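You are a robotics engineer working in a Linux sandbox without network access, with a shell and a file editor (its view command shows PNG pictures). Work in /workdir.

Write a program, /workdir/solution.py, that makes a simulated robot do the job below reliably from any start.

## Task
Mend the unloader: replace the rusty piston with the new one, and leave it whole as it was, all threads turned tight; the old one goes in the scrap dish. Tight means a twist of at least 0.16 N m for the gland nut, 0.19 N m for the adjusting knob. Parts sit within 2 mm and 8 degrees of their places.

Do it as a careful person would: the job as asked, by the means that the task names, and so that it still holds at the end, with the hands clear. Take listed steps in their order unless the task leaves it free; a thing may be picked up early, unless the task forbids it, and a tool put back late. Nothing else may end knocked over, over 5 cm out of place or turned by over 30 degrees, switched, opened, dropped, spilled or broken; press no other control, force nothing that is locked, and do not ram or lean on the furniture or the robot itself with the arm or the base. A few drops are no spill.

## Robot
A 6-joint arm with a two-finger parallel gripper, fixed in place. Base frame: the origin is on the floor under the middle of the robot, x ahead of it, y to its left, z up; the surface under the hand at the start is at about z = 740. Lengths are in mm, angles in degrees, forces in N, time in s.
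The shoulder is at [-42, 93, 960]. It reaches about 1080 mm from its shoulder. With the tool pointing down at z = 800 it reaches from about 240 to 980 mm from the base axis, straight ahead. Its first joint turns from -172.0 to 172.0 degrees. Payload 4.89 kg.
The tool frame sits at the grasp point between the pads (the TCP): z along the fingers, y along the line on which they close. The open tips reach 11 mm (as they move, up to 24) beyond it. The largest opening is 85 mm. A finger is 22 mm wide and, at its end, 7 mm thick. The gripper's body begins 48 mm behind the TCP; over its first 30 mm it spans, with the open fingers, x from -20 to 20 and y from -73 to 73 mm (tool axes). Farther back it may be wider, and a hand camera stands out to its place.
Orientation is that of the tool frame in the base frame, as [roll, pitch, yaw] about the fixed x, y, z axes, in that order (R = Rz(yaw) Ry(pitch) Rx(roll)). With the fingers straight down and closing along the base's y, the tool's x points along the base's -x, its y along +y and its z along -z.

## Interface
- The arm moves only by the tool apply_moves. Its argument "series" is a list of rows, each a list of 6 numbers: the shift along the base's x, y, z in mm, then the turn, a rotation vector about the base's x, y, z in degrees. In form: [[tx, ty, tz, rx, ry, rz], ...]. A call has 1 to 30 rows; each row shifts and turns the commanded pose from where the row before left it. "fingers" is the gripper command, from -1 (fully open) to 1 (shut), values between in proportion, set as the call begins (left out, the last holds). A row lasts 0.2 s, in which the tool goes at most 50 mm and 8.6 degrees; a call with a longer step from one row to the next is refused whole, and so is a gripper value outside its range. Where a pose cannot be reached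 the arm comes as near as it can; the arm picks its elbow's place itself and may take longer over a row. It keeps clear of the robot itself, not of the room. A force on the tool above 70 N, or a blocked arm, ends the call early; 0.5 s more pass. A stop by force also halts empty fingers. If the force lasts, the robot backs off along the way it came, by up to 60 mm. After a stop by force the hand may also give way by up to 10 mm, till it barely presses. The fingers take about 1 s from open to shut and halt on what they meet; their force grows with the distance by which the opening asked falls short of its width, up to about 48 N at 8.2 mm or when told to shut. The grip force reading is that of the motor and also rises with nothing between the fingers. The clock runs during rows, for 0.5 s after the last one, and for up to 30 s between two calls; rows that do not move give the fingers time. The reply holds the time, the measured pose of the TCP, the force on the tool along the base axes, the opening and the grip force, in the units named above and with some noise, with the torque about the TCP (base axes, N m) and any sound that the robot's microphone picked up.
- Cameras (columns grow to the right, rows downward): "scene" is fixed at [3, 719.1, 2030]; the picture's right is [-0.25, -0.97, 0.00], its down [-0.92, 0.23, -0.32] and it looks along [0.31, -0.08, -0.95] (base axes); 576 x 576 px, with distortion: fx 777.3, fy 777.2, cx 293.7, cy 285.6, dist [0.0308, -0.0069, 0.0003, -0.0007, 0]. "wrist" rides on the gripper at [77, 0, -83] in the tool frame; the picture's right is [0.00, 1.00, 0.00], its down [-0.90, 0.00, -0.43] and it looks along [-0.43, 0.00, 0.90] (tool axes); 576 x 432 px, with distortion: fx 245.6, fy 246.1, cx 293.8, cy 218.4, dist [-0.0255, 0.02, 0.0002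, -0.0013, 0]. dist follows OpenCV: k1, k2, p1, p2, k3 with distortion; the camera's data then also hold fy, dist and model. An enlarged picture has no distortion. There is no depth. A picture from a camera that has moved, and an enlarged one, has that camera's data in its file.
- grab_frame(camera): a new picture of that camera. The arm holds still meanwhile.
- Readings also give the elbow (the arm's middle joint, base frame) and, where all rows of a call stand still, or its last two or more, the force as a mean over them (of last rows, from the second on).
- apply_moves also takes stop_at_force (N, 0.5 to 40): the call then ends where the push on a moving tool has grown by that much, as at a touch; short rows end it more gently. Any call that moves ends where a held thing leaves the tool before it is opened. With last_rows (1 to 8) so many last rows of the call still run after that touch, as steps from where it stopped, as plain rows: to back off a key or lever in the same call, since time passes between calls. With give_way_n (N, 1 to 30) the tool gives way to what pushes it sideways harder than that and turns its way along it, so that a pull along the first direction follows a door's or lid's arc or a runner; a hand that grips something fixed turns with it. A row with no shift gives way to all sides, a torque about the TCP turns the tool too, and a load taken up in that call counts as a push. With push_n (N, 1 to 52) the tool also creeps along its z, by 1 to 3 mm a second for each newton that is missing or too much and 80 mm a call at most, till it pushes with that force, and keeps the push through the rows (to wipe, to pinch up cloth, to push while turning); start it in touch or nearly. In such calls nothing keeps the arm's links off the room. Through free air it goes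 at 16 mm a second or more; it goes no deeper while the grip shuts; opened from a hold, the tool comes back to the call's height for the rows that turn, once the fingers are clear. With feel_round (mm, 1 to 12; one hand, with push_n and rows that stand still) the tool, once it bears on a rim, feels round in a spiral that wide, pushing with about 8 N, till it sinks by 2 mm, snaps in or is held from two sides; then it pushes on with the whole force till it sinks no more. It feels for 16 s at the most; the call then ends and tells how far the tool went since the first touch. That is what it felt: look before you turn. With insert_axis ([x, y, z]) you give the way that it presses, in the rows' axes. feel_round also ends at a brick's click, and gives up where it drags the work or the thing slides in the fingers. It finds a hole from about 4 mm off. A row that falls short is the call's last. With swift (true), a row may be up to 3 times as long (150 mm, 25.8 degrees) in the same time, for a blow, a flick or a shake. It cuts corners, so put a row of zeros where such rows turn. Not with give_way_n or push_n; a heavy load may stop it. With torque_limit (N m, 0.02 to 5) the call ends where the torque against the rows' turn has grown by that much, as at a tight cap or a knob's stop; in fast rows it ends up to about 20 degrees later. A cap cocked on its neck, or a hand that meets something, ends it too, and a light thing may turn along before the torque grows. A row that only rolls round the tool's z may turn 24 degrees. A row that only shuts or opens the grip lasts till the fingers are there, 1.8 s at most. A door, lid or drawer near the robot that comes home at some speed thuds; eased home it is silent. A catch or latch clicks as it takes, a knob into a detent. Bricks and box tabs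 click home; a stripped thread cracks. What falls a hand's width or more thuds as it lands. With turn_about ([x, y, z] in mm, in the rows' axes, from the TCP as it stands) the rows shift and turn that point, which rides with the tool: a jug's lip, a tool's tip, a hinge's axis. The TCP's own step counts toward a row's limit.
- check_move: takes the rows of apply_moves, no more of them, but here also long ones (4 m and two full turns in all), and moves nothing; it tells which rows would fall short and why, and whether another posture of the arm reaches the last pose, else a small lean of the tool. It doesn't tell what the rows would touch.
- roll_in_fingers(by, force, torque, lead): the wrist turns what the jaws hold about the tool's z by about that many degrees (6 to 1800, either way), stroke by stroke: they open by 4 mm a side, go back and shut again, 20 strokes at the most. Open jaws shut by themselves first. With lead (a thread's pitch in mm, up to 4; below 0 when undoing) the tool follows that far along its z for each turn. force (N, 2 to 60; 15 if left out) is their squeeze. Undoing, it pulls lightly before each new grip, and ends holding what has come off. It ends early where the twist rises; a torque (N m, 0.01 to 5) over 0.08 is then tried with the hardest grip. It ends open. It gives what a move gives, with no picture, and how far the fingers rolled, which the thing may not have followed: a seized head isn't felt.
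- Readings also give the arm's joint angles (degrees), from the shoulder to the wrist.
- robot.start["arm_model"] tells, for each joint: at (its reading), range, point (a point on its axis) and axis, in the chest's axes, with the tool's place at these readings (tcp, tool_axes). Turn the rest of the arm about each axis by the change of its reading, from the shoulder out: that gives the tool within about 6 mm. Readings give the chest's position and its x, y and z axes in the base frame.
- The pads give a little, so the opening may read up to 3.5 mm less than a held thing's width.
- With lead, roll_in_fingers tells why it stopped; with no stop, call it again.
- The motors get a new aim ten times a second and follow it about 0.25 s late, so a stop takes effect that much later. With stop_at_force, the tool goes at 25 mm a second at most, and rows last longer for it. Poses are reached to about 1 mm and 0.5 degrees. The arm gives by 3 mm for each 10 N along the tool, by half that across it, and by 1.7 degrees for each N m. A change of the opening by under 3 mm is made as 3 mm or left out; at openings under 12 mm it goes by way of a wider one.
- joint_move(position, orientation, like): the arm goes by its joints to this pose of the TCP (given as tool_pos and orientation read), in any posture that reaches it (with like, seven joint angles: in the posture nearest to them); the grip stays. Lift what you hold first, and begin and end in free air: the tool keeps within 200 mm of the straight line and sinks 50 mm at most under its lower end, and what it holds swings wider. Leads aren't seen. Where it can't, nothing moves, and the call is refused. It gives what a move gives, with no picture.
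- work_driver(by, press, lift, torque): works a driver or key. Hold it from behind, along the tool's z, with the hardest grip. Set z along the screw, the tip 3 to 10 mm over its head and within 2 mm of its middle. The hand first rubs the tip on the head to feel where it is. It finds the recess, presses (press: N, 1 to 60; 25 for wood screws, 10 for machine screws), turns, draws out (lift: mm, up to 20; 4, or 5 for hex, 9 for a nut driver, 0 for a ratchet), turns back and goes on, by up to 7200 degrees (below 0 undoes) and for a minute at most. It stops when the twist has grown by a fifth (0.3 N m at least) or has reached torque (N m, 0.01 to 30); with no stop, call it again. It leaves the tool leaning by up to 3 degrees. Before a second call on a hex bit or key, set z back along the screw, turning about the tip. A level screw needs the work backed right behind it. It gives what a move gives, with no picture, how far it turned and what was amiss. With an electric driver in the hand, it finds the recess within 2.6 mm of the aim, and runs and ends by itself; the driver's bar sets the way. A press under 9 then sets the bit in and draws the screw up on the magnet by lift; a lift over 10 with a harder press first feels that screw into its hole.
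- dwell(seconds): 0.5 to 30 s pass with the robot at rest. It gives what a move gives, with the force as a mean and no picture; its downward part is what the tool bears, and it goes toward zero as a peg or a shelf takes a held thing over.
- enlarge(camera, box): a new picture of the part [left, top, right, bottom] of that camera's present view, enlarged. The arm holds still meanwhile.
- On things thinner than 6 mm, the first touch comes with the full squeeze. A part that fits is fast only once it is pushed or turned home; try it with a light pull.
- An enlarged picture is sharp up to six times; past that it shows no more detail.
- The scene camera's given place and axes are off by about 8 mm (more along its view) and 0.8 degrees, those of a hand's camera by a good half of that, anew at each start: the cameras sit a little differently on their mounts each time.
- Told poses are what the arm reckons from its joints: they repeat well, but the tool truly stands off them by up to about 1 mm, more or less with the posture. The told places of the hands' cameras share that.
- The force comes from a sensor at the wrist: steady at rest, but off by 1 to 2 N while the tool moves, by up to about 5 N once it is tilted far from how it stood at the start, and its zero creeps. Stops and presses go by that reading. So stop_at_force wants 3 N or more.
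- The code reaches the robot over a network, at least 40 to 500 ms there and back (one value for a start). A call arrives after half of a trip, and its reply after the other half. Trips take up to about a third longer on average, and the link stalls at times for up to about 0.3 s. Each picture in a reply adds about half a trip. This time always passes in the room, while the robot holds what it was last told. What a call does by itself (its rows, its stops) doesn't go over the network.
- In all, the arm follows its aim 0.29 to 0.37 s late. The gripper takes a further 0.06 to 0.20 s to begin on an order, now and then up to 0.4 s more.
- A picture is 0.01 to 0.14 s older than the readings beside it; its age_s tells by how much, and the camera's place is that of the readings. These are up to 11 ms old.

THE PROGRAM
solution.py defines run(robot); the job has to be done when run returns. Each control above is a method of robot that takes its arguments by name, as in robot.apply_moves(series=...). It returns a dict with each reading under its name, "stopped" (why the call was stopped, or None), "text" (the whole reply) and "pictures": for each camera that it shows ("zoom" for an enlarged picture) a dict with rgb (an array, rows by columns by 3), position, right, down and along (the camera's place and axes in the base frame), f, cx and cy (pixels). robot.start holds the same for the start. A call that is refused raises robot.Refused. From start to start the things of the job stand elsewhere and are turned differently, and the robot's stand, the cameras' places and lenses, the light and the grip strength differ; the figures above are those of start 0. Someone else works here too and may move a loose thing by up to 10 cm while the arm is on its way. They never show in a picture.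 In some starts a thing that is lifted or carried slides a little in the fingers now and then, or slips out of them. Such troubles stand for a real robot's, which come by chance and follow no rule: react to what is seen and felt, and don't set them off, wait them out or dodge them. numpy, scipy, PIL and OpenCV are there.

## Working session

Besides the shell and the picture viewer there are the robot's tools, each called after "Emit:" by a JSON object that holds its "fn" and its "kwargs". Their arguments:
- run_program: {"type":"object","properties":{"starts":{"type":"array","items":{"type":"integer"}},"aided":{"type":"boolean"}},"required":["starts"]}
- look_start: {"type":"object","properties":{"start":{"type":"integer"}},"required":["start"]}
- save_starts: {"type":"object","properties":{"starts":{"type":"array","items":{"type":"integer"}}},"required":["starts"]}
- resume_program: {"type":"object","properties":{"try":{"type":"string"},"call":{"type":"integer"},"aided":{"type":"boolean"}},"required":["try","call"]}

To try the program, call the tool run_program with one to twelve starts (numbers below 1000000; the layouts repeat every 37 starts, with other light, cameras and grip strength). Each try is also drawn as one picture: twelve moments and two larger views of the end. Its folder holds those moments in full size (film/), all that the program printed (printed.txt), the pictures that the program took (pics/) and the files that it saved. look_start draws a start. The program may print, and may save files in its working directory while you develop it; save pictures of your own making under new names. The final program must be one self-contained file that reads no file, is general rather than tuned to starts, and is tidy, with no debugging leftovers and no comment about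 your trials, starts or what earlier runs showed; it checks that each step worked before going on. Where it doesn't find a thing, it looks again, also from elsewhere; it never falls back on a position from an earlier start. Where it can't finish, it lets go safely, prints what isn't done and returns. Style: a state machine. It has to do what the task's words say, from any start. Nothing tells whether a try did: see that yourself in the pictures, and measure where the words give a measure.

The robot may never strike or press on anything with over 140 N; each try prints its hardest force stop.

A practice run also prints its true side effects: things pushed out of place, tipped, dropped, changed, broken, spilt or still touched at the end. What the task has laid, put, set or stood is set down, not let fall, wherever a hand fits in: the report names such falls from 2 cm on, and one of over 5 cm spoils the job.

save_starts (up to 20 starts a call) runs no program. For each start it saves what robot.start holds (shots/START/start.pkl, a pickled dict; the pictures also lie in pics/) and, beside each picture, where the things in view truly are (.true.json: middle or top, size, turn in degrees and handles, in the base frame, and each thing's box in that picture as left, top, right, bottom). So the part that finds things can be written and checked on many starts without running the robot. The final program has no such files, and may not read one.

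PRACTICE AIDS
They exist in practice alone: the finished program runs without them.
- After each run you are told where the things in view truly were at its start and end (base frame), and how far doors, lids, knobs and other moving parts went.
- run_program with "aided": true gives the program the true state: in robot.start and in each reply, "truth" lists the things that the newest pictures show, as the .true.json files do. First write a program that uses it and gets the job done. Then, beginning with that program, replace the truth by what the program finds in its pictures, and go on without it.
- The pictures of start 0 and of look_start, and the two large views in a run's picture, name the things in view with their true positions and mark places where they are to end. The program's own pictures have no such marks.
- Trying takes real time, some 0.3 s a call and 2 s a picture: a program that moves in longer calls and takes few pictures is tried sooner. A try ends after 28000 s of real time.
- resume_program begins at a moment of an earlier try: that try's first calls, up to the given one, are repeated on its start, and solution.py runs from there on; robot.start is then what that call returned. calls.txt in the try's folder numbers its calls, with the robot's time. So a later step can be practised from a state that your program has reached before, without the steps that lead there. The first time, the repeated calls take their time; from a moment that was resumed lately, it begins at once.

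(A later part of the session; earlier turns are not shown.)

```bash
        matcher = Matcher([self.arm.zoom(part.middle(believed) - UP * 6, part.shape.size + 14)], part.shape)
        ahead, across, along = self.arm.axes.T
        slid = matcher.fit([believed], grid((UP, np.arange(-part.bite - 20, 6, 0.5))), [UP, across], [])
        turned = [believed.turned(across * angle, part.grip) for angle in around(30, 5)]
        moved = matcher.fit(turned, grid((ahead, around(9, 1)), (along, np.arange(-5, 22, 1.0))),
                            [ahead, across, along], [across])
        if moved[0] > max(slid[0] + 0.13, part.match):
            return moved[1].shifted(across * ((believed.foot - moved[1].foot) @ across))
        drop = slid[1].foot[2] - believed.foot[2]
        return believed.shifted(UP * drop) if abs(drop) > 2 and slid[0] > 0.7 * part.match else believed


# ---------------------------------------------------------------------------------- the job

class State(Enum):
    FIND_VALVE = auto()
    CALIBRATE = auto()
    SURVEY = auto()
    NEXT_STEP = auto()
    SEARCH = auto()
    PICK = auto()
    UNSCREW = auto()
    LIFT = auto()
    PARK = auto()
    SCRAP = auto()
    FIT = auto()
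    TIGHTEN = auto()
    INSPECT = auto()
    WITHDRAW = auto()
    DONE = auto()


@dataclass
class Step:
    """A part and the state that delivers it: PARK, SCRAP or FIT."""
    part: Part
    goal: State
    picks: int = 0
    searches: int = 0
    blocked: tuple = ()     # tool axes with which the fingers did not get down to it

    def __str__(self):
        return f"{self.goal.name.lower()} the {self.part.name}"


class Job:
    """The state machine. Each state is the method of its name and returns the next state."""

    def __init__(self, robot):
        self.robot = robot
        self.arm = Arm(robot)
        self.site = site = Site(self.arm)
        self.steps = ([Step(part, State.PARK) for part in site.stack] + [Step(site.rusty, State.SCRAP)]
                      + [Step(part, State.FIT) for part in [site.new] + site.stack[::-1]])
        self.held = None        # the carried part's pose in the tool frame
        self.setbacks = 0

    @property
    def step(self):
        return self.steps[0]

    @property
    def part(self):
        return self.step.part

    def run(self):
        state = State.FIND_VALVE
        while state is not State.DONE:
            try:
                try:
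                    state = getattr(self, state.name.lower())()
                except (Setback, self.robot.Refused) as setback:
                    state = self.recover(state, setback)
            except (Failure, Setback, self.robot.Refused) as failure:
                print(f"Cannot go on: {failure}.")
                state = State.DONE if state is State.WITHDRAW else State.WITHDRAW
        print("Not done: " + "; ".join(map(str, self.steps)) + "." if self.steps else "The unloader is mended.")

    def recover(self, state, setback):
        """Gets the hand free after a setback and tells where to go on."""
        print(f"Setback in {state.name}: {setback}.")
        self.setbacks += 1
        if self.setbacks > 25 or state is State.WITHDRAW:
            raise Failure("too many setbacks")
        if self.site.bench is None or self.site.new.pose is None and state is State.SURVEY:
            self.arm.rise(20)
            return State.FIND_VALVE
        if self.arm.load:
            return State.PARK if state is not State.LIFT and self.rise_with_load() else self.let_go()
        return self.let_go()

    def let_go(self):
        arm = self.arm
        arm.load = self.held = None
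        arm.fingers(max(arm.opening, self.part.width + 16))
        self.robot.dwell(seconds=1.5)
        arm.move(at_height(arm.aim, max(arm.aim[2], self.site.level_z(CROSSING))))
        self.part.pose = None
        return State.NEXT_STEP

    # -- getting to know the place

    def find_valve(self):
        """Finds the knob's red disc in the cameras' views, from more places if need be."""
        arm, height = self.arm, BENCH_GUESS + LOOKOUT
        views, start = [View(picture) for picture in self.robot.start["pictures"].values()], arm.home(arm.aim)
        for azimuth in sorted((-55, -20, 20, 55), key=lambda angle: abs(wrap(angle + 180 - start))) + [None]:
            hints = [(abs(disc_place(view, rim)[0][2] - BENCH_GUESS - KNOB_TOP),
                      view.on_plane(rim.mean(axis=0), BENCH_GUESS + KNOB_TOP)[0]) for view in views for rim in red_discs(view)]
            for _, hint in sorted(hints, key=lambda item: item[0])[:3]:
                if 300 < apart(hint, arm.shoulder) < 1100 and self.valve_near(hint):
                    return State.CALIBRATE
            if azimuth is not None:
                point = at_height(arm.shoulder + level(azimuth) * 480, height + 50)
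                arm.travel(point, arm.home(point), 0.0, height)
                views = [arm.frame(), View(self.robot.grab_frame(camera="scene")["pictures"]["scene"])]
        raise Failure("the valve was not found")

    def valve_near(self, hint):
        """Checks with the wrist camera for a level disc of the right size and height near the hint."""
        arm, height = self.arm, BENCH_GUESS + LOOKOUT
        home = arm.home(hint)
        arm.travel(at_height(hint + level(home) * max(110, apart(hint, arm.shoulder) - 780), height), home, 0.0, height)
        view = arm.frame()
        for place, _ in (disc_place(view, rim) for rim in red_discs(view)):
            if abs(place[2] - BENCH_GUESS - KNOB_TOP) < 70:
                close = arm.zoom(place, 40)
                for disc, unround in (disc_place(close, rim) for rim in red_discs(close)):
                    if unround < 0.04 and apart(disc, place) < 30:
                        self.site.valve = disc - UP * KNOB_TOP
                        return True
        return False

    def calibrate(self):
        """Circles the knob to get the valve's axis and the camera's mount, and touches it for the height."""
        arm, site = self.arm, self.site
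        home, pictures, rims = arm.home(site.valve), [], []
        arm.fingers(85)
        for swing, height, inward in ((0, 62, 0), (-130, 56, 0), (-130, 24, 0), (0, 24, 0), (130, 24, 0), (130, 56, 0),
                                      (65, 56, -35), (0, 56, 0)):
            point = site.on_axis(KNOB_TOP + height) + level(home + swing) * inward
            arm.move(point, home + swing, spin=8 if np.linalg.norm(point - arm.aim) > 1 else 20, rest=2)
            picture = arm.zoom_picture(site.on_axis(KNOB_TOP), 26)
            for rim in sorted(red_discs(View(picture)), key=np.ptp)[-1:]:
                pictures.append(picture)
                rims.append(rim)
            if len(rims) == 1:
                site.valve = disc_place(View(pictures[0]), rims[0])[0] - UP * KNOB_TOP
        if len(rims) < 6:
            raise Setback("the knob's disc was not seen from all sides")
        rough = calibrate(pictures, rims, site.on_axis(KNOB_TOP))[1]
        arm.move(rough + UP * (fingertip(0) + 24), fingers=-1.0)
        arm.fingers(0)
        if not arm.touch(rough[2] + fingertip(0), slow=14, beyond=14):
            raise Setback("the knob's top was not felt")
        top = arm.position[2] - fingertip(0)
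        arm.rise(15)
        arm.mount, disc, misfit = calibrate(pictures, rims, at_height(rough, top + DISC_PROUD))
        if misfit > 0.6:
            raise Setback("the views of the knob do not agree")
        site.valve = at_height(disc, top - KNOB_TOP)
        for part in site.stack + [site.rusty]:
            part.pose = Pose.upright(site.on_axis(part.seat))
        return State.SURVEY

    def survey(self):
        """Maps the bench and finds the dish and the new piston before anything is taken apart."""
        site = self.site
        views = site.survey_views()
        site.bench = Bench(site.valve, views)
        site.dish = site.bench.find_dish(views)
        if site.dish is None:
            raise Setback("the scrap dish was not seen")
        blocks = [place for place in site.bench.grey_blocks(views) if apart(place, site.valve) > 70]
        site.new.pose = site.examine(site.new, blocks)
        if site.new.pose is None:
            raise Setback("the new piston was not seen")
        if site.new.pose.lean < 12:
            site.holder = site.new.pose.foot
        site.at_survey = [hull for part in (site.stack[0], site.new) for hull in part.hull(part.pose)]
        return State.NEXT_STEP

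    def next_step(self):
        if not self.steps:
            return State.INSPECT
        return State.SEARCH if self.part.pose is None else State.PICK

    def search(self):
        self.step.searches += 1
        if self.step.searches > 8:
            raise Failure(f"the {self.part.name} was not found")
        self.part.pose = self.site.search(self.part)
        return State.NEXT_STEP

    # -- taking a part

    def carry_tilt(self, lean):
        """The tool tilt with which a part that has this lean in the hand is delivered, and how badly that suits."""
        if self.step.goal is State.SCRAP:
            tilt = float(np.clip(lean - math.copysign(88, lean), -20, 32))
            return tilt, max(0.0, 76 - abs(lean - tilt))
        tilt = float(np.clip(lean, *TILTS))
        if abs(lean - tilt) > 12:
            return float(np.clip(lean - math.copysign(90, lean), *TILTS)), abs(lean - tilt)
        return tilt, abs(lean - tilt)

    def grasps(self):
        """Ways to take the part, best first, as (TCP, yaw, tilt, opening)."""
        arm, site, part = self.arm, self.site, self.part
        posts, clutter, options = site.obstacles(part), site.clutter(part.pose.foot), []
        home, lowest = arm.home(part.pose.foot), part.span(part.pose)[0]
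        tilts = (0, -20, 20, -35, 35, 45, 55) + ((-45,) if lowest > site.level_z(40) else ())
        if site.on_valve(part.pose) and self.step.goal is not State.SCRAP:
            tilts = (0,)
        for pose in part.ways(part.pose):
            if 12 < pose.lean < 168:
                yaws = [arm.near_home(pose.foot, heading(pose.axis) + angle) for angle in (0, 180)]
            else:
                yaws = home + around(135, 15)
            for yaw, tilt, gap in itertools.product(yaws, tilts, (16, 9)):
                axes, opening = attitude(yaw, tilt), max(part.width, 2 * part.shape.radius) + gap
                point = pose.point(part.grip) - axes[:, 2] * (fingertip(part.width) - part.bite)
                point[2] = max(point[2], lowest + 1.8 + finger_depth(part.width, tilt))
                lean = wrap(tilt + math.degrees(math.atan2(pose.axis @ level(yaw), pose.axis[2])))
                carry, misfit = self.carry_tilt(lean)
                merit = (4 * min(site.clearance(point, axes, opening, posts), 4)
                         + 0.6 * np.clip(site.clearance(point, axes, opening, clutter), -25, 4)
                         - 2 * misfit - 0.1 * (abs(tilt) + abs(carry)) - 0.03 * abs(yaw - home) - 4 * (gap < 16)
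                         - 0.1 * arm.stretch(point, axes) - self.awkwardness(point, yaw, tilt)
                         - 25 * sum(np.trace(axes.T @ tried) > 2.75 for tried in self.step.blocked))
                options.append((merit, point, yaw, tilt, opening))
        return [option[1:] for option in sorted(options, key=lambda option: -option[0])]

    def awkwardness(self, point, yaw, tilt):
        """A cost for poses that bring the wrist down to the bench or the last joint to its end."""
        outward = -attitude(yaw, tilt)[:, 2] @ level(self.arm.home(point))
        return 400 * max(0.0, outward - 0.72) + 3 * max(0.0, abs(yaw - self.arm.home(point)) - 163 + 0.3 * abs(tilt))

    def reachable(self, options, height):
        """The first of these (TCP, yaw, tilt, ...) options that the arm can get to."""
        for option in options[:60]:
            if self.arm.can_reach(*option[:3], height):
                return option
        raise Failure(f"the arm cannot reach far enough to {self.step}")

    def pick(self):
        """Hovers over the part, makes sure that it is still there, and grips it."""
        arm, site, part = self.arm, self.site, self.part
        self.step.picks += 1
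        if self.step.picks > 10:
            raise Failure(f"too many tries to {self.step}")
        point, yaw, tilt, opening = self.reachable(self.grasps(), site.level_z(CROSSING))
        on_valve = site.on_valve(part.pose)
        top = site.level_z(STEM_TOP) if on_valve else 0.0
        hover = max(part.span(part.pose)[1], top) + 16 + finger_depth(opening, tilt)
        arm.fingers(opening)
        arm.travel(at_height(point, hover), yaw, tilt, site.level_z(CROSSING))
        seen = site.confirm(part, part.pose)
        if seen is None:
            raise Setback(f"the {part.name} is not where it was")
        if not on_valve or abs(part.pose.foot[2] - site.level_z(part.seat)) > 3:
            point, part.pose = point + seen.point(part.grip) - part.pose.point(part.grip), seen
        if on_valve and part.thread:
            arm.roll(arm.home(point) - 125)
        arm.move(at_height(point, hover), rest=0)
        if not arm.move(point, step=4.0, stop_at_force=6):
            self.step.blocked += (attitude(yaw, tilt),)
            raise Setback(f"the fingers were blocked on the way to the {part.name}")
        self.grip()
        if part.shape.hexagon >= 0 and tilt == 0 and not 12 < part.pose.lean < 168:
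            self.grip_flats()
        return State.UNSCREW if on_valve and part.thread else State.LIFT

    def grip(self):
        arm, part = self.arm, self.part
        arm.fingers(max(0.0, part.width - 10))
        widest = max(part.width, 2 * part.shape.radius)
        if not part.width - 3.5 < arm.opening < widest + 3 or arm.reading["gripper_force"] < 10:
            raise Setback(f"the fingers did not close on the {part.name}")

    def grip_flats(self):
        """Turns the hand until the opening shows that it has the nut by two flats."""
        arm, part = self.arm, self.part
        corners = part.width / math.cos(math.pi / 6)
        off = 30 - math.degrees(math.acos(min(1.0, (arm.opening + 0.2) / corners)))
        for by in (off, -2 * off):
            if arm.opening > part.width + 0.8:
                arm.fingers(corners + 7)
                arm.roll(arm.yaw + by)
                self.grip()

    def unscrew(self):
        """Undoes the part stroke by stroke until a light pull brings it along."""
        arm, part = self.arm, self.part
        start, slack = arm.yaw, arm.push
        stroke = 60 * int((arm.home(arm.aim) + 163 - start) / 60)
        for _ in range(math.ceil(part.thread / PITCH * 360 / stroke) + 4):
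            arm.roll(start + stroke, PITCH * stroke / 360)
            part.pose = part.pose.shifted(UP * PITCH * stroke / 360)
            arm.rise(2.5, step=1.0, rest=3)
            if arm.push > slack - 2.8:
                part.pose = part.pose.shifted(UP * 2.5)
                return State.LIFT
            arm.rise(-2.5, rest=0)
            arm.fingers(2 * part.shape.radius + 12)
            arm.roll(start)
            slack = arm.push
            self.grip()
        raise Setback(f"the {part.name} did not come off")

    def in_hand(self):
        """The carried part's pose in the room."""
        return Pose(self.arm.position + self.arm.axes @ self.held.foot, self.arm.axes @ self.held.axes)

    def note_in_hand(self, pose):
        axes = self.arm.axes
        self.held = Pose(axes.T @ (pose.foot - self.arm.position), axes.T @ pose.axes)

    def look_in_hand(self):
        self.note_in_hand(self.site.held_pose(self.part, self.in_hand()))

    def held_lean(self):
        """The tool tilt at which the carried part stands upright."""
        leans = [math.degrees(math.atan2(pose.axis[0], -pose.axis[2])) for pose in self.part.ways(self.held)]
        self.held = self.part.ways(self.held)[int(np.argmin(np.abs(leans)))]
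        return min(leans, key=abs)

    def carry_height(self):
        """The TCP's z at which the carried part clears everything, however the tool is tilted."""
        return self.site.obstacles(self.part)[:, 3].max() + 22 + max(np.linalg.norm(self.held.foot), 24.0)

    def rise_with_load(self):
        return self.arm.move(at_height(self.arm.aim, max(self.arm.aim[2], self.carry_height())), step=15.0, rest=0)

    def lift(self):
        """Raises the part clear of everything and sees how it sits in the fingers."""
        arm, part = self.arm, self.part
        self.note_in_hand(part.pose)
        grip, axis = self.held.point(part.grip), self.held.axis * (1, 0, 1)
        swing = Rotation.align_vectors([axis], [self.held.axis])[0].as_matrix()
        self.held = Pose(grip * (1, 0, 1) - swing @ self.held.axis * part.grip, swing @ self.held.axes)
        arm.load, part.pose = part.width, None
        if not self.rise_with_load():
            raise Setback(f"the {part.name} was caught on the way up")
        arm.move()
        self.look_in_hand()
        lean = self.held_lean()
        if self.step.goal is State.FIT and (self.carry_tilt(lean)[1] > 0 or (part.shape.bore or part.thread) and abs(lean) > 8):
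            return State.PARK
        return self.step.goal

    # -- putting a part down

    def carry_to(self, options, hover):
        """Carries the part to hover so high over the first reachable (TCP, yaw, tilt, ...) option."""
        height = self.carry_height()
        option = self.reachable(options, height)
        self.arm.travel(option[0] + UP * hover, *option[1:3], height)
        self.look_in_hand()
        return option

    def tool_for(self, height, target, yaw, tilt):
        """The TCP that brings this height of the carried part's axis to the target."""
        return target - attitude(yaw, tilt) @ self.held.point(height)

    def resting_z(self, floor, tilt):
        """The TCP's z at which the carried part or the fingers meet a floor."""
        axes = attitude(0, tilt)
        lowest = self.part.span(Pose(axes @ self.held.foot, axes @ self.held.axes))[0]
        return floor + max(-lowest, finger_depth(self.part.width, tilt))

    def release(self, top):
        """Opens the fingers and raises them over this z."""
        arm, part = self.arm, self.part
        arm.load = self.held = None
        arm.fingers(max(part.width, 2 * part.shape.radius) + (16 if part.width > 15 else 10))
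        arm.move(at_height(arm.aim, max(arm.aim[2], top + 16 + finger_depth(arm.opening, arm.tilt))))

    def parking_places(self, tilt):
        """Bare places on the bench with room for the hand, best first, as (TCP, yaw, tilt, place)."""
        arm, site, part, bench = self.arm, self.site, self.part, self.site.bench
        places, room = bench.cells[::6, ::6].reshape(-1, 3), bench.room()[::6, ::6].ravel()
        posts = site.obstacles(part)
        gaps = (apart(places[:, None], posts) - posts[:, 2]).min(axis=1) - part.shape.radius
        away = apart(places, site.valve)
        merits = (np.minimum(gaps, 38) + np.minimum(room, 45) + 0.12 * np.minimum(room, 100) - 0.06 * away
                  - 0.15 * np.maximum(apart(places, arm.shoulder) - 790, 0))
        usable = (room > part.shape.radius + 12) & (gaps > 12) & (away > 100) & np.array([not site.in_dish(p) for p in places])
        clutter, z, options = site.clutter(site.valve), self.resting_z(bench.z, tilt), []
        for i in [i for i in np.argsort(-merits) if usable[i]][:300:2]:
            for yaw in arm.home(places[i]) + (around(135, 45) if abs(tilt) > 8 else around(45, 45)):
                point = at_height(self.tool_for(part.shape.height / 2, places[i], yaw, tilt), z)
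                axes, opening = attitude(yaw, tilt), 2 * part.shape.radius + 16
                merit = (merits[i] + 3 * min(site.clearance(point, axes, opening, posts), 14)
                         + min(site.clearance(point, axes, opening, clutter), 8) - 0.05 * abs(yaw - arm.home(point))
                         - 0.2 * arm.stretch(point, axes) - self.awkwardness(point, yaw, tilt))
                options.append((merit, point, yaw, tilt, places[i]))
        return [option[1:] for option in sorted(options, key=lambda option: -option[0])]

    def park(self):
        """Stands the part on a bare place; one that is upside down is first laid on its side."""
        arm, site, part = self.arm, self.site, self.part
        _, yaw, _, place = self.carry_to(self.parking_places(self.carry_tilt(self.held_lean())[0]), 32)
        tilt = self.carry_tilt(self.held_lean())[0]
        z = self.resting_z(site.bench.z, tilt)
        arm.move(at_height(self.tool_for(part.shape.height / 2, place, yaw, tilt), z + 26), tilt=tilt, rest=0)
        felt = arm.touch(z)
        if felt and arm.position[2] > z + 3.5:
            self.look_in_hand()
            z = self.resting_z(site.bench.z, tilt)
        if not felt or arm.position[2] > z + 3.5:
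            site.bench.block(place, 40)
            raise Setback(f"the {part.name} did not come down on the bench")
        pose = self.in_hand()
        upright = pose.lean < 25
        pose = Pose.upright(at_height(part.middle(pose), site.bench.z)) if upright else pose
        self.release(part.span(pose)[1])
        part.pose = site.confirm(part, pose, 10.0)
        if part.pose is not None and upright and self.step.goal is State.PARK:
            self.steps.pop(0)
        return State.NEXT_STEP

    def dish_poses(self):
        """The tool poses that lay the piston along the dish's middle, best first."""
        arm, site, part = self.arm, self.site, self.part
        middle, angle = site.dish
        tilt, posts, options = self.carry_tilt(self.held_lean())[0], site.obstacles(part), []
        z = self.resting_z(site.level_z(DISH_FLOOR), tilt)
        for swing in (0, 180, -12, 12, 168, 192):
            yaw = arm.near_home(middle, angle + swing)
            toward_top = level(yaw) * np.sign((attitude(yaw, tilt) @ self.held.axis) @ level(yaw))
            point = at_height(self.tool_for(0.0, middle - toward_top * part.shape.height / 2, yaw, tilt), z)
            axes = attitude(yaw, tilt)
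            merit = (3 * min(site.clearance(point, axes, part.width + 16, posts), 8) - 10 * (swing % 180 > 0)
                     + 0.5 * np.clip(site.clearance(point, axes, part.width + 16, site.clutter(middle)), -25, 8)
                     - 0.03 * abs(yaw - arm.home(point)) - self.awkwardness(point, yaw, tilt))
            options.append((merit, point, yaw, tilt))
        return [option[1:] for option in sorted(options, key=lambda option: -option[0])]

    def scrap(self):
        """Lays the rusty piston in the dish."""
        arm, site, part = self.arm, self.site, self.part
        for _ in range(4):
            self.carry_to(self.dish_poses(), 50)
            was, dish = site.dish, site.bench.find_dish([arm.frame()])
            if dish is None:
                arm.travel(at_height(was[0], site.level_z(280)), arm.home(was[0]), 0.0, self.carry_height())
                dish = site.bench.find_dish([arm.frame()])
            site.dish = dish or was
            if dish and apart(dish[0], was[0]) < 12 and abs(wrap(2 * (dish[1] - was[1]))) < 20 and arm.aim[2] < site.level_z(200):
                break
        else:
            raise Failure("the scrap dish was not found")
        point, yaw, tilt = min(self.dish_poses(), key=lambda option: abs(option[1] - arm.yaw))
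        arm.move(point + UP * 30, yaw, tilt, rest=0)
        if not arm.touch(point[2], beyond=10) or arm.position[2] > point[2] + 9:
            self.rise_with_load()
            self.step.picks += 1
            if self.step.picks > 10:
                raise Failure("the piston does not go into the dish")
            return State.SCRAP
        self.release(site.level_z(DISH_RIM))
        part.pose = site.examine(part, [site.dish[0]])
        if part.pose is not None and site.in_dish(part.middle(part.pose)) and part.span(part.pose)[1] < site.level_z(DISH_RIM):
            self.steps.pop(0)
        return State.NEXT_STEP

    def fit(self):
        """Lowers the part along the valve's axis. Where it is caught, it hops round until it goes on."""
        arm, site, part = self.arm, self.site, self.part
        home, posts, tilt = arm.home(site.valve), site.obstacles(part), self.held_lean()
        start, entry = part.seat + part.thread, STEM_TOP if part is not site.new else BODY_TOP
        options = [(self.tool_for(0.0, site.on_axis(start), yaw, tilt), yaw, tilt) for yaw in home + around(135, 45)]
        options.sort(key=lambda o: self.awkwardness(*o) + 0.02 * abs(o[1] - home) + 0.1 * arm.stretch(o[0], attitude(*o[1:]))
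                     - (abs(tilt) > 8) * min(site.clearance(o[0], attitude(*o[1:]), part.width + 16, posts), 10))
        yaw = self.carry_to(options, entry + 22 - start)[1]
        hops = [(0.0, 0)] + [(part.play * ring, angle) for ring in (1, 2) for angle in range(0, 360, 60 // ring)]
        for count, (radius, angle) in enumerate(sorted(hops, key=lambda hop: (hop[0], abs(wrap(2 * hop[1]))))):
            tilt = self.held_lean()
            seated = self.tool_for(0.0, site.on_axis(start) + level(yaw + angle) * radius, yaw, tilt)
            arm.move(at_height(seated, arm.aim[2]), tilt=tilt, rest=0)
            if count == 0 and entry > part.rim:
                arm.move(seated + UP * (part.rim + 8 - start), step=4.0, rest=0, stop_at_force=5)
            if not arm.touch(seated[2] + part.rim - start, slow=4.0, beyond=4.0) or arm.position[2] < seated[2] + part.rim - start - 4:
                arm.touch(seated[2], force=4.0 if part.thread else 7.0, slow=3.0)
            if arm.position[2] > seated[2] + 3 and count % 4 == 0:
                self.look_in_hand()
            if self.in_hand().foot[2] < site.level_z(start + 3):
                break
            arm.rise(4.0, rest=0)
        else:
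            raise Setback(f"the {part.name} did not go on")
        if part.thread:
            return State.TIGHTEN
        self.release(site.level_z(STEM_TOP))
        return self.check_seat(3.5)

    def check_seat(self, tolerance):
        site, part = self.site, self.part
        site.over_valve()
        part.pose = site.height_on_valve(part, part.seat - 3, part.seat + 9)
        if part.pose is not None and abs(part.pose.foot[2] - site.level_z(part.seat)) < tolerance:
            part.pose = Pose.upright(site.on_axis(part.seat))
            self.steps.pop(0)
        return State.NEXT_STEP

    def twist(self):
        """The torque against tightening, as a mean of two readings at rest."""
        first = self.arm.reading["torque"][2]
        self.arm.move()
        return (first + self.arm.reading["torque"][2]) / 2

    def tighten(self):
        """Screws the part down until it resists, then draws it up to its torque in small steps."""
        arm, site, part = self.arm, self.site, self.part
        home, foot = arm.home(site.valve), site.level_z(part.seat + part.thread)
        grip = part.grip + fingertip(part.width) - part.bite
        arm.load = None
        arm.rise(-1.0, rest=0)
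        for _ in range(math.ceil(part.thread / PITCH * 1.5) + 4):
            stroke = 60 * int((arm.yaw - home + 125) / 60)
            start = arm.yaw
            if stroke > 0 and not arm.roll(start - stroke, -PITCH * stroke / 360, spin=10.0, rest=0, torque_limit=0.1):
                for _ in range(18):
                    arm.roll(arm.yaw - 2)
                    if self.twist() > part.twist:
                        self.release(site.level_z(max(STEM_TOP, part.seat + part.shape.height)))
                        return self.check_seat(1.8)
            foot = max(foot - PITCH * (start - arm.yaw) / 360, site.level_z(part.seat))
            arm.fingers(2 * part.shape.radius + 12)
            arm.roll(arm.yaw + 60 * int((home + 160 - arm.yaw) / 60))
            arm.move(at_height(site.valve, foot + grip), rest=0)
            self.grip()
        raise Setback(f"the {part.name} did not come tight")

    # -- the end

    def inspect(self):
        """A last look at the dish."""
        site = self.site
        site.dish = site.bench.find_dish(site.survey_views()) or site.dish
        pose = site.rusty.pose = site.examine(site.rusty, [site.dish[0]])
        if pose is None or not site.in_dish(site.rusty.middle(pose)):
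            self.steps.append(Step(site.rusty, State.SCRAP))
            self.setbacks += 8
            if self.setbacks > 25:
                raise Failure("the rusty piston does not stay in the dish")
            return State.NEXT_STEP
        return State.WITHDRAW

    def withdraw(self):
        """Sets down what the hand still holds and takes it clear."""
        arm, site = self.arm, self.site
        if arm.load:
            arm.move(at_height(arm.aim, site.level_z(20)), step=3.0, rest=0, stop_at_force=3)
            self.release(site.level_z(KNOB_TOP))
        arm.fingers(min(85.0, arm.opening + 16))
        height = (BENCH_GUESS if site.valve is None else site.valve[2]) + CROSSING
        point = at_height(arm.aim + level(arm.home(arm.aim)) * max(0.0, apart(arm.aim, arm.shoulder) - 600), height + 120)
        arm.travel(point, arm.home(point), 0.0, height)
        return State.DONE


def run(robot):
    Job(robot).run()
E
sed -i 's/^from dataclasses import dataclass/from dataclasses import dataclass\nfrom enum import Enum, auto/' src/10_vision.py
cat > dev/hook.py <<'E'


# ======== DEV ========
import pickle, time as _time, builtins, traceback
_log = open('log.txt', 'w')
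def L(*a): builtins.print(*a, file=_log, flush=True)
def print(*a):
    L('PRINT', *a); builtins.print(*a)
np.set_printoptions(precision=1, suppress=True, linewidth=200)
NAMES = {'top washer': 'spring washer', 'lower washer': 'spring washer'}
class Spy:
    def __init__(s, robot):
        s.r = robot; s.start = robot.start; s.Refused = robot.Refused; s.n = 0; s.pics = []; s.truth = robot.start.get('truth', []); s.job = None; s.state = ''; s.t = 0
    def __getattr__(s, name):
        def call(**k):
            r = getattr(s.r, name)(**k); s.n += 1
            if name == 'apply_moves':
                s.t = r['time']
                ex = [l for l in r['text'].split('\n') if not l.startswith(('time', 'tool_pos', 'orientation', 'contact_force', 'torque:', 'gripper_', 'joint', 'elbow', 'chest', 'mean force'))]
                L(f"  {s.n} {r['time']} n={len(k['series'])} p={r['tool_pos']} o={r['orientation']} F={r.get('mean force', r['contact_force'])} T={r['torque'][2]} w={r['gripper_width']} g={r['gripper_force']}", ' | '.join(ex).replace('the force on the tool changed by as much as was asked; the commanded pose now lies on the row\'s line, as far along as the tool got', 'FORCE')[:160])
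            elif name == 'check_move':
                if r['would fall short']: L('  check', s.n, r['would fall short'], r['text'][:140])
            elif r.get('pictures'):
                s.truth = r.get('truth', [])
                a = s.job.arm
                s.pics.append((dict(tag=s.state + ' ' + (s.job.part.name if s.job.steps else ''), n=s.n, p=a.reading['tool_pos'], o=a.reading['orientation'], truth=s.truth, mount=np.array(a.mount), valve=s.job.site.valve), r['pictures']))
            return r
        return call
def _truth(part, near):
    c = [t for t in SPY.truth if t['name'] == NAMES.get(part.name, part.name)]
    return min(c, key=lambda t: np.linalg.norm(np.array(t['centre']) - near)) if c else None
def _cmp(part, pose):
    m = part.middle(pose); t = _truth(part, m)
    return f"mid={m} lean={pose.lean:.0f}" + (f" err={m - t['centre']} tilt={t['tilt']}" if t else ' notruth')
def _wrap(cls, name, after):
    f = getattr(cls, name)
    def g(self, *a, **k):
        t0 = _time.time(); r = f(self, *a, **k); after(self, a, r, _time.time() - t0); return r
    setattr(cls, name, g)
_wrap(Site, 'is_part', lambda s, a, r, t: L('SEE', SPY.n, a[0].name, bool(r), f'{a[1][0]:.2f}', _cmp(a[0], a[1][1])))
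_wrap(Site, 'held_pose', lambda s, a, r, t: L('HELD', SPY.n, a[0].name, 'moved', r.foot - a[1].foot, _cmp(a[0], r)))
_wrap(Site, 'fit_resting', lambda s, a, r, t: L('REST', a[1], f'{t:.1f}s'))
_wrap(Site, 'fit_leaning', lambda s, a, r, t: L('LEAN', a[1], f'{t:.1f}s'))
_wrap(Bench, 'changes', lambda s, a, r, t: L('CHANGES', [p[:2] for p in r], 'truth', [(x['name'], x['centre'], x['tilt']) for x in SPY.truth if x['name'] == NAMES.get(SPY.job.part.name, SPY.job.part.name)]))
_wrap(Bench, 'find_dish', lambda s, a, r, t: L('DISH', r, [(x['top'], x['yaw']) for x in SPY.truth if x['name'] == 'scrap']))
_wrap(Job, 'reachable', lambda s, a, r, t: L('PLAN', r[0], f'yaw-home={r[1] - s.arm.home(r[0]):.0f} tilt={r[2]:.1f}', r[3:]))
_wrap(Job, 'calibrate', lambda s, a, r, t: L('CAL', s.site.valve, np.round(s.arm.mount, 2).tolist()))
for _st in State:
    if _st is not State.DONE:
        def _mk(f, nm):
            def g(self):
                SPY.state = nm
                if nm != 'NEXT_STEP': L('==', nm, self.step if self.steps else '', f'n={SPY.n} t={SPY.t}')
                return f(self)
            return g
        setattr(Job, _st.name.lower(), _mk(getattr(Job, _st.name.lower()), _st.name))
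#EXTRA
def run(robot):
    global SPY
    SPY = Spy(robot)
    try:
        SPY.job = Job(SPY); SPY.job.run()
    except Exception:
        L(traceback.format_exc()); builtins.print('CRASH', traceback.format_exc()[-400:])
    finally:
        pickle.dump(SPY.pics, open('pics.pkl', 'wb'))
E
cat > dev/build.sh <<'E'
#!/bin/bash
# build.sh final | dev [extra.py]
cd /workdir; cat src/[0-9]*.py > solution.py
if [ "$1" != final ]; then python3 - "$2" <<'P'
import sys
h=open('dev/hook.py').read()
open('solution.py','a').write(h.replace('#EXTRA',open(sys.argv[1]).read() if sys.argv[1] else ''))
P
fi
python3 -c "import ast;ast.parse(open('solution.py').read())" && wc -l solution.py
E
chmod +x dev/build.sh; dev/build.sh dev; python3 -m pyflakes solution.py 2>&1 | head
```

```text
13 ['[ 55. -79.] dz -118 u 0.22']
1534 solution.py
python3.13: No module named pyflakes
```

Emit:
{"fn": "run_program", "kwargs": {"starts": [5], "aided": true}}

```text
start 5: the program ran to its end; ended at 64 s after 35 calls; force stops 0; side effects: none; picture: runs/015_start5/film.png
truly, at the start (base frame, mm): new piston middle [495.0, -595.0, 790.0], turned 180.0 degrees; adjusting knob middle [630.0, -555.0, 853.0], turned 180.0 degrees; scrap top [442.0, -467.0, 744.0], turned -142.0 degrees; swivel castor middle [286.0, -489.0, 790.0], turned 180.0 degrees; yellow nozzle middle [243.0, -441.0, 757.0], turned 180.0 degrees; green nozzle middle [289.0, -441.0, 757.0], turned 180.0 degrees; quick coupler middle [197.0, -489.0, 775.0], turned 180.0 degrees; jet strainer middle [197.0, -441.0, 756.0], turned 180.0 degrees; height spacer middle [243.0, -489.0, 764.0], turned 180.0 degrees; quick coupler middle [151.0, -489.0, 775.0], turned 180.0 degrees; jet strainer middle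 [151.0, -441.0, 756.0], turned 180.0 degrees; scrap dish middle [442.0, -467.0, 752.0], turned -142.0 degrees; spray bar middle [95.0, -622.0, 777.0], turned 180.0 degrees
truly, at the end (base frame, mm): new piston middle [495.0, -595.0, 790.0], turned 180.0 degrees; adjusting knob middle [630.0, -555.0, 853.0], turned 180.0 degrees; scrap top [442.0, -467.0, 744.0], turned -142.0 degrees; valve leaflet middle [579.0, -770.0, 873.0], turned 170.0 degrees; scrap dish middle [442.0, -467.0, 752.0], turned -142.0 degrees; swivel castor middle [286.0, -489.0, 790.0], turned 180.0 degrees; green nozzle middle [289.0, -441.0, 757.0], turned 180.0 degrees; height spacer middle [243.0, -489.0, 764.0], turned 180.0 degrees; yellow nozzle middle [243.0, -441.0, 757.0], turned 180.0 degrees
CRASH in can_reach
    return not self.robot.check_move(series=self.rows(self.route(to, yaw, tilt, height)))["would fall short"]
               ~~~~~~~~~~~~~~~~~~~~~^^^^^^^^^^^^^^^^^^^^^^^^^^^^^^^^^^^^^^^^^^^^^^^^^^^^^
  File "solution.py", line 1490, in call
    if r['would fall short']: L('  check', s.n, r['would fall short'], r['text'][:140])
       ~^^^^^^^^^^^^^^^^^^^^
KeyError: 'would fall short'
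```

```bash
cd /workdir && wc -l src/*.py dev/hook.py solution.py && cat dev/build.sh && cat runs/015_start5/log.txt | head -60
```

```text
   264 src/10_vision.py
    73 src/15_parts.py
   194 src/20_arm.py
   157 src/30_scene.py
   780 src/40_job.py
    66 dev/hook.py
  1534 solution.py
  3068 total
#!/bin/bash
# build.sh final | dev [extra.py]
cd /workdir; cat src/[0-9]*.py > solution.py
if [ "$1" != final ]; then python3 - "$2" <<'P'
import sys
h=open('dev/hook.py').read()
open('solution.py','a').write(h.replace('#EXTRA',open(sys.argv[1]).read() if sys.argv[1] else ''))
P
fi
python3 -c "import ast;ast.parse(open('solution.py').read())" && wc -l solution.py
== FIND_VALVE park the adjusting knob n=0 t=0
  1 3.5 n=13 p=[553.3, -481.3, 1100.5] o=[-180.0, -0.2, 135.6] F=[-1.0, -0.2, 0.1] T=0.0 w=85.1 g=0.1 
== CALIBRATE park the adjusting knob n=3 t=3.5
  4 6.0 n=2 p=[553.3, -481.3, 1100.3] o=[-180.0, -0.1, 135.7] F=[-0.7, 0.0, -0.3] T=-0.01 w=85.1 g=0.0 
  5 8.6 n=8 p=[628.6, -556.7, 959.3] o=[179.9, 0.1, 135.6] F=[0.06, -0.31, 0.17] T=-0.01 w=85.1 g=0.0 
  7 13.9 n=19 p=[628.9, -556.9, 952.8] o=[-179.8, -0.1, 5.5] F=[-0.15, 0.07, 0.66] T=0.0 w=85.1 g=0.1 
  9 16.2 n=4 p=[628.9, -557.0, 920.9] o=[-179.8, -0.1, 5.6] F=[0.05, -0.21, 0.19] T=0.0 w=85.1 g=0.0 
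  11 19.6 n=9 p=[628.7, -556.6, 920.6] o=[-180.0, 0.3, 135.6] F=[-0.1, -0.01, 0.23] T=-0.02 w=85.1 g=0.0 
  13 22.9 n=9 p=[628.9, -556.7, 920.9] o=[-179.7, 0.2, -94.4] F=[-0.12, -0.24, 0.16] T=-0.01 w=85.1 g=0.0 
  15 25.1 n=4 p=[628.8, -556.6, 952.9] o=[-179.7, 0.2, -94.5] F=[0.03, 0.04, 0.04] T=-0.04 w=85.1 g=0.1 
  17 28.9 n=11 p=[661.2, -544.5, 952.6] o=[180.0, 0.1, -159.4] F=[-0.62, 0.24, 0.18] T=-0.01 w=85.1 g=0.2 
  19 32.6 n=11 p=[628.7, -557.1, 952.3] o=[179.9, 0.0, 135.6] F=[0.01, -0.22, 0.06] T=-0.01 w=85.1 g=0.1 
  21 34.6 n=2 p=[628.4, -555.7, 944.5] o=[179.9, 0.0, 135.6] F=[0.5, -0.2, 0.5] T=-0.01 w=85.1 g=0.1 
  22 37.2 n=2 p=[628.4, -555.7, 944.6] o=[179.9, 0.0, 135.6] F=[0.07, -0.49, 0.29] T=0.0 w=0.0 g=26.6 
  23 38.8 n=3 p=[628.2, -555.7, 934.6] o=[179.9, 0.0, 135.6] F=[0.3, -0.2, 0.4] T=-0.01 w=0.0 g=27.3 
  24 42.7 n=24 p=[628.3, -556.1, 920.9] o=[179.9, 0.0, 135.6] F=[-0.3, -1.0, 0.9] T=0.0 w=0.0 g=26.5 stopped in row 15: FORCE
  25 44.1 n=2 p=[628.3, -556.0, 935.4] o=[179.9, 0.0, 135.6] F=[-0.3, -0.5, 0.2] T=-0.02 w=0.0 g=26.7 
CAL [ 628.8 -556.2  741.1] [-0.68, -0.15, -2.63, 0.12, 0.36, 0.0]
== SURVEY park the adjusting knob n=25 t=44.1
  26 46.5 n=2 p=[628.3, -556.0, 935.3] o=[179.9, 0.0, 135.6] F=[-0.18, -0.58, -0.02] T=-0.02 w=84.7 g=0.0 
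  27 50.5 n=15 p=[479.7, -593.2, 1050.9] o=[-179.9, 0.1, -149.4] F=[0.3, 0.3, -0.4] T=-0.02 w=84.7 g=0.0 
  29 54.3 n=11 p=[485.1, -416.6, 1051.1] o=[-179.9, 0.3, 135.8] F=[-0.2, -0.6, 0.3] T=-0.02 w=84.7 g=0.2 
  31 58.0 n=11 p=[662.5, -406.8, 1051.0] o=[179.8, -0.2, 60.5] F=[-0.5, -0.2, 0.5] T=-0.02 w=84.7 g=0.0 
  33 62.1 n=13 p=[606.7, -535.1, 1000.9] o=[180.0, 0.0, 135.4] F=[-0.4, -0.3, 0.9] T=-0.01 w=84.7 g=0.1 
DISH (array([ 442.8, -466.2,  741.1]), 39) [([442.0, -467.0, 744.0], -142.0)]
Traceback (most recent call last):
  File "solution.py", line 1530, in run
    SPY.job = Job(SPY); SPY.job.run()
                        ~~~~~~~~~~~^^
  File "solution.py", line 974, in run
    state = getattr(self, state.name.lower())()
  File "solution.py", line 1522, in g
    return f(self)
  File "solution.py", line 1078, in survey
    site.new.pose = site.examine(site.new, blocks)
                    ~~~~~~~~~~~~^^^^^^^^^^^^^^^^^^
  File "solution.py", line 878, in examine
    views = self.close_views(part, place)
  File "solution.py", line 830, in close_views
    if arm.stretch(point, attitude(home)) < 35 and arm.can_reach(point, home, 0.0, point[2]):
                                                   ~~~~~~~~~~~~~^^^^^^^^^^^^^^^^^^^^^^^^^^^^
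  File "solution.py", line 490, in can_reach
    return not self.robot.check_move(series=self.rows(self.route(to, yaw, tilt, height)))["would fall short"]
               ~~~~~~~~~~~~~~~~~~~~~^^^^^^^^^^^^^^^^^^^^^^^^^^^^^^^^^^^^^^^^^^^^^^^^^^^^^
  File "solution.py", line 1490, in call
    if r['would fall short']: L('  check', s.n, r['would fall short'], r['text'][:140])
       ~^^^^^^^^^^^^^^^^^^^^
KeyError: 'would fall short'
```

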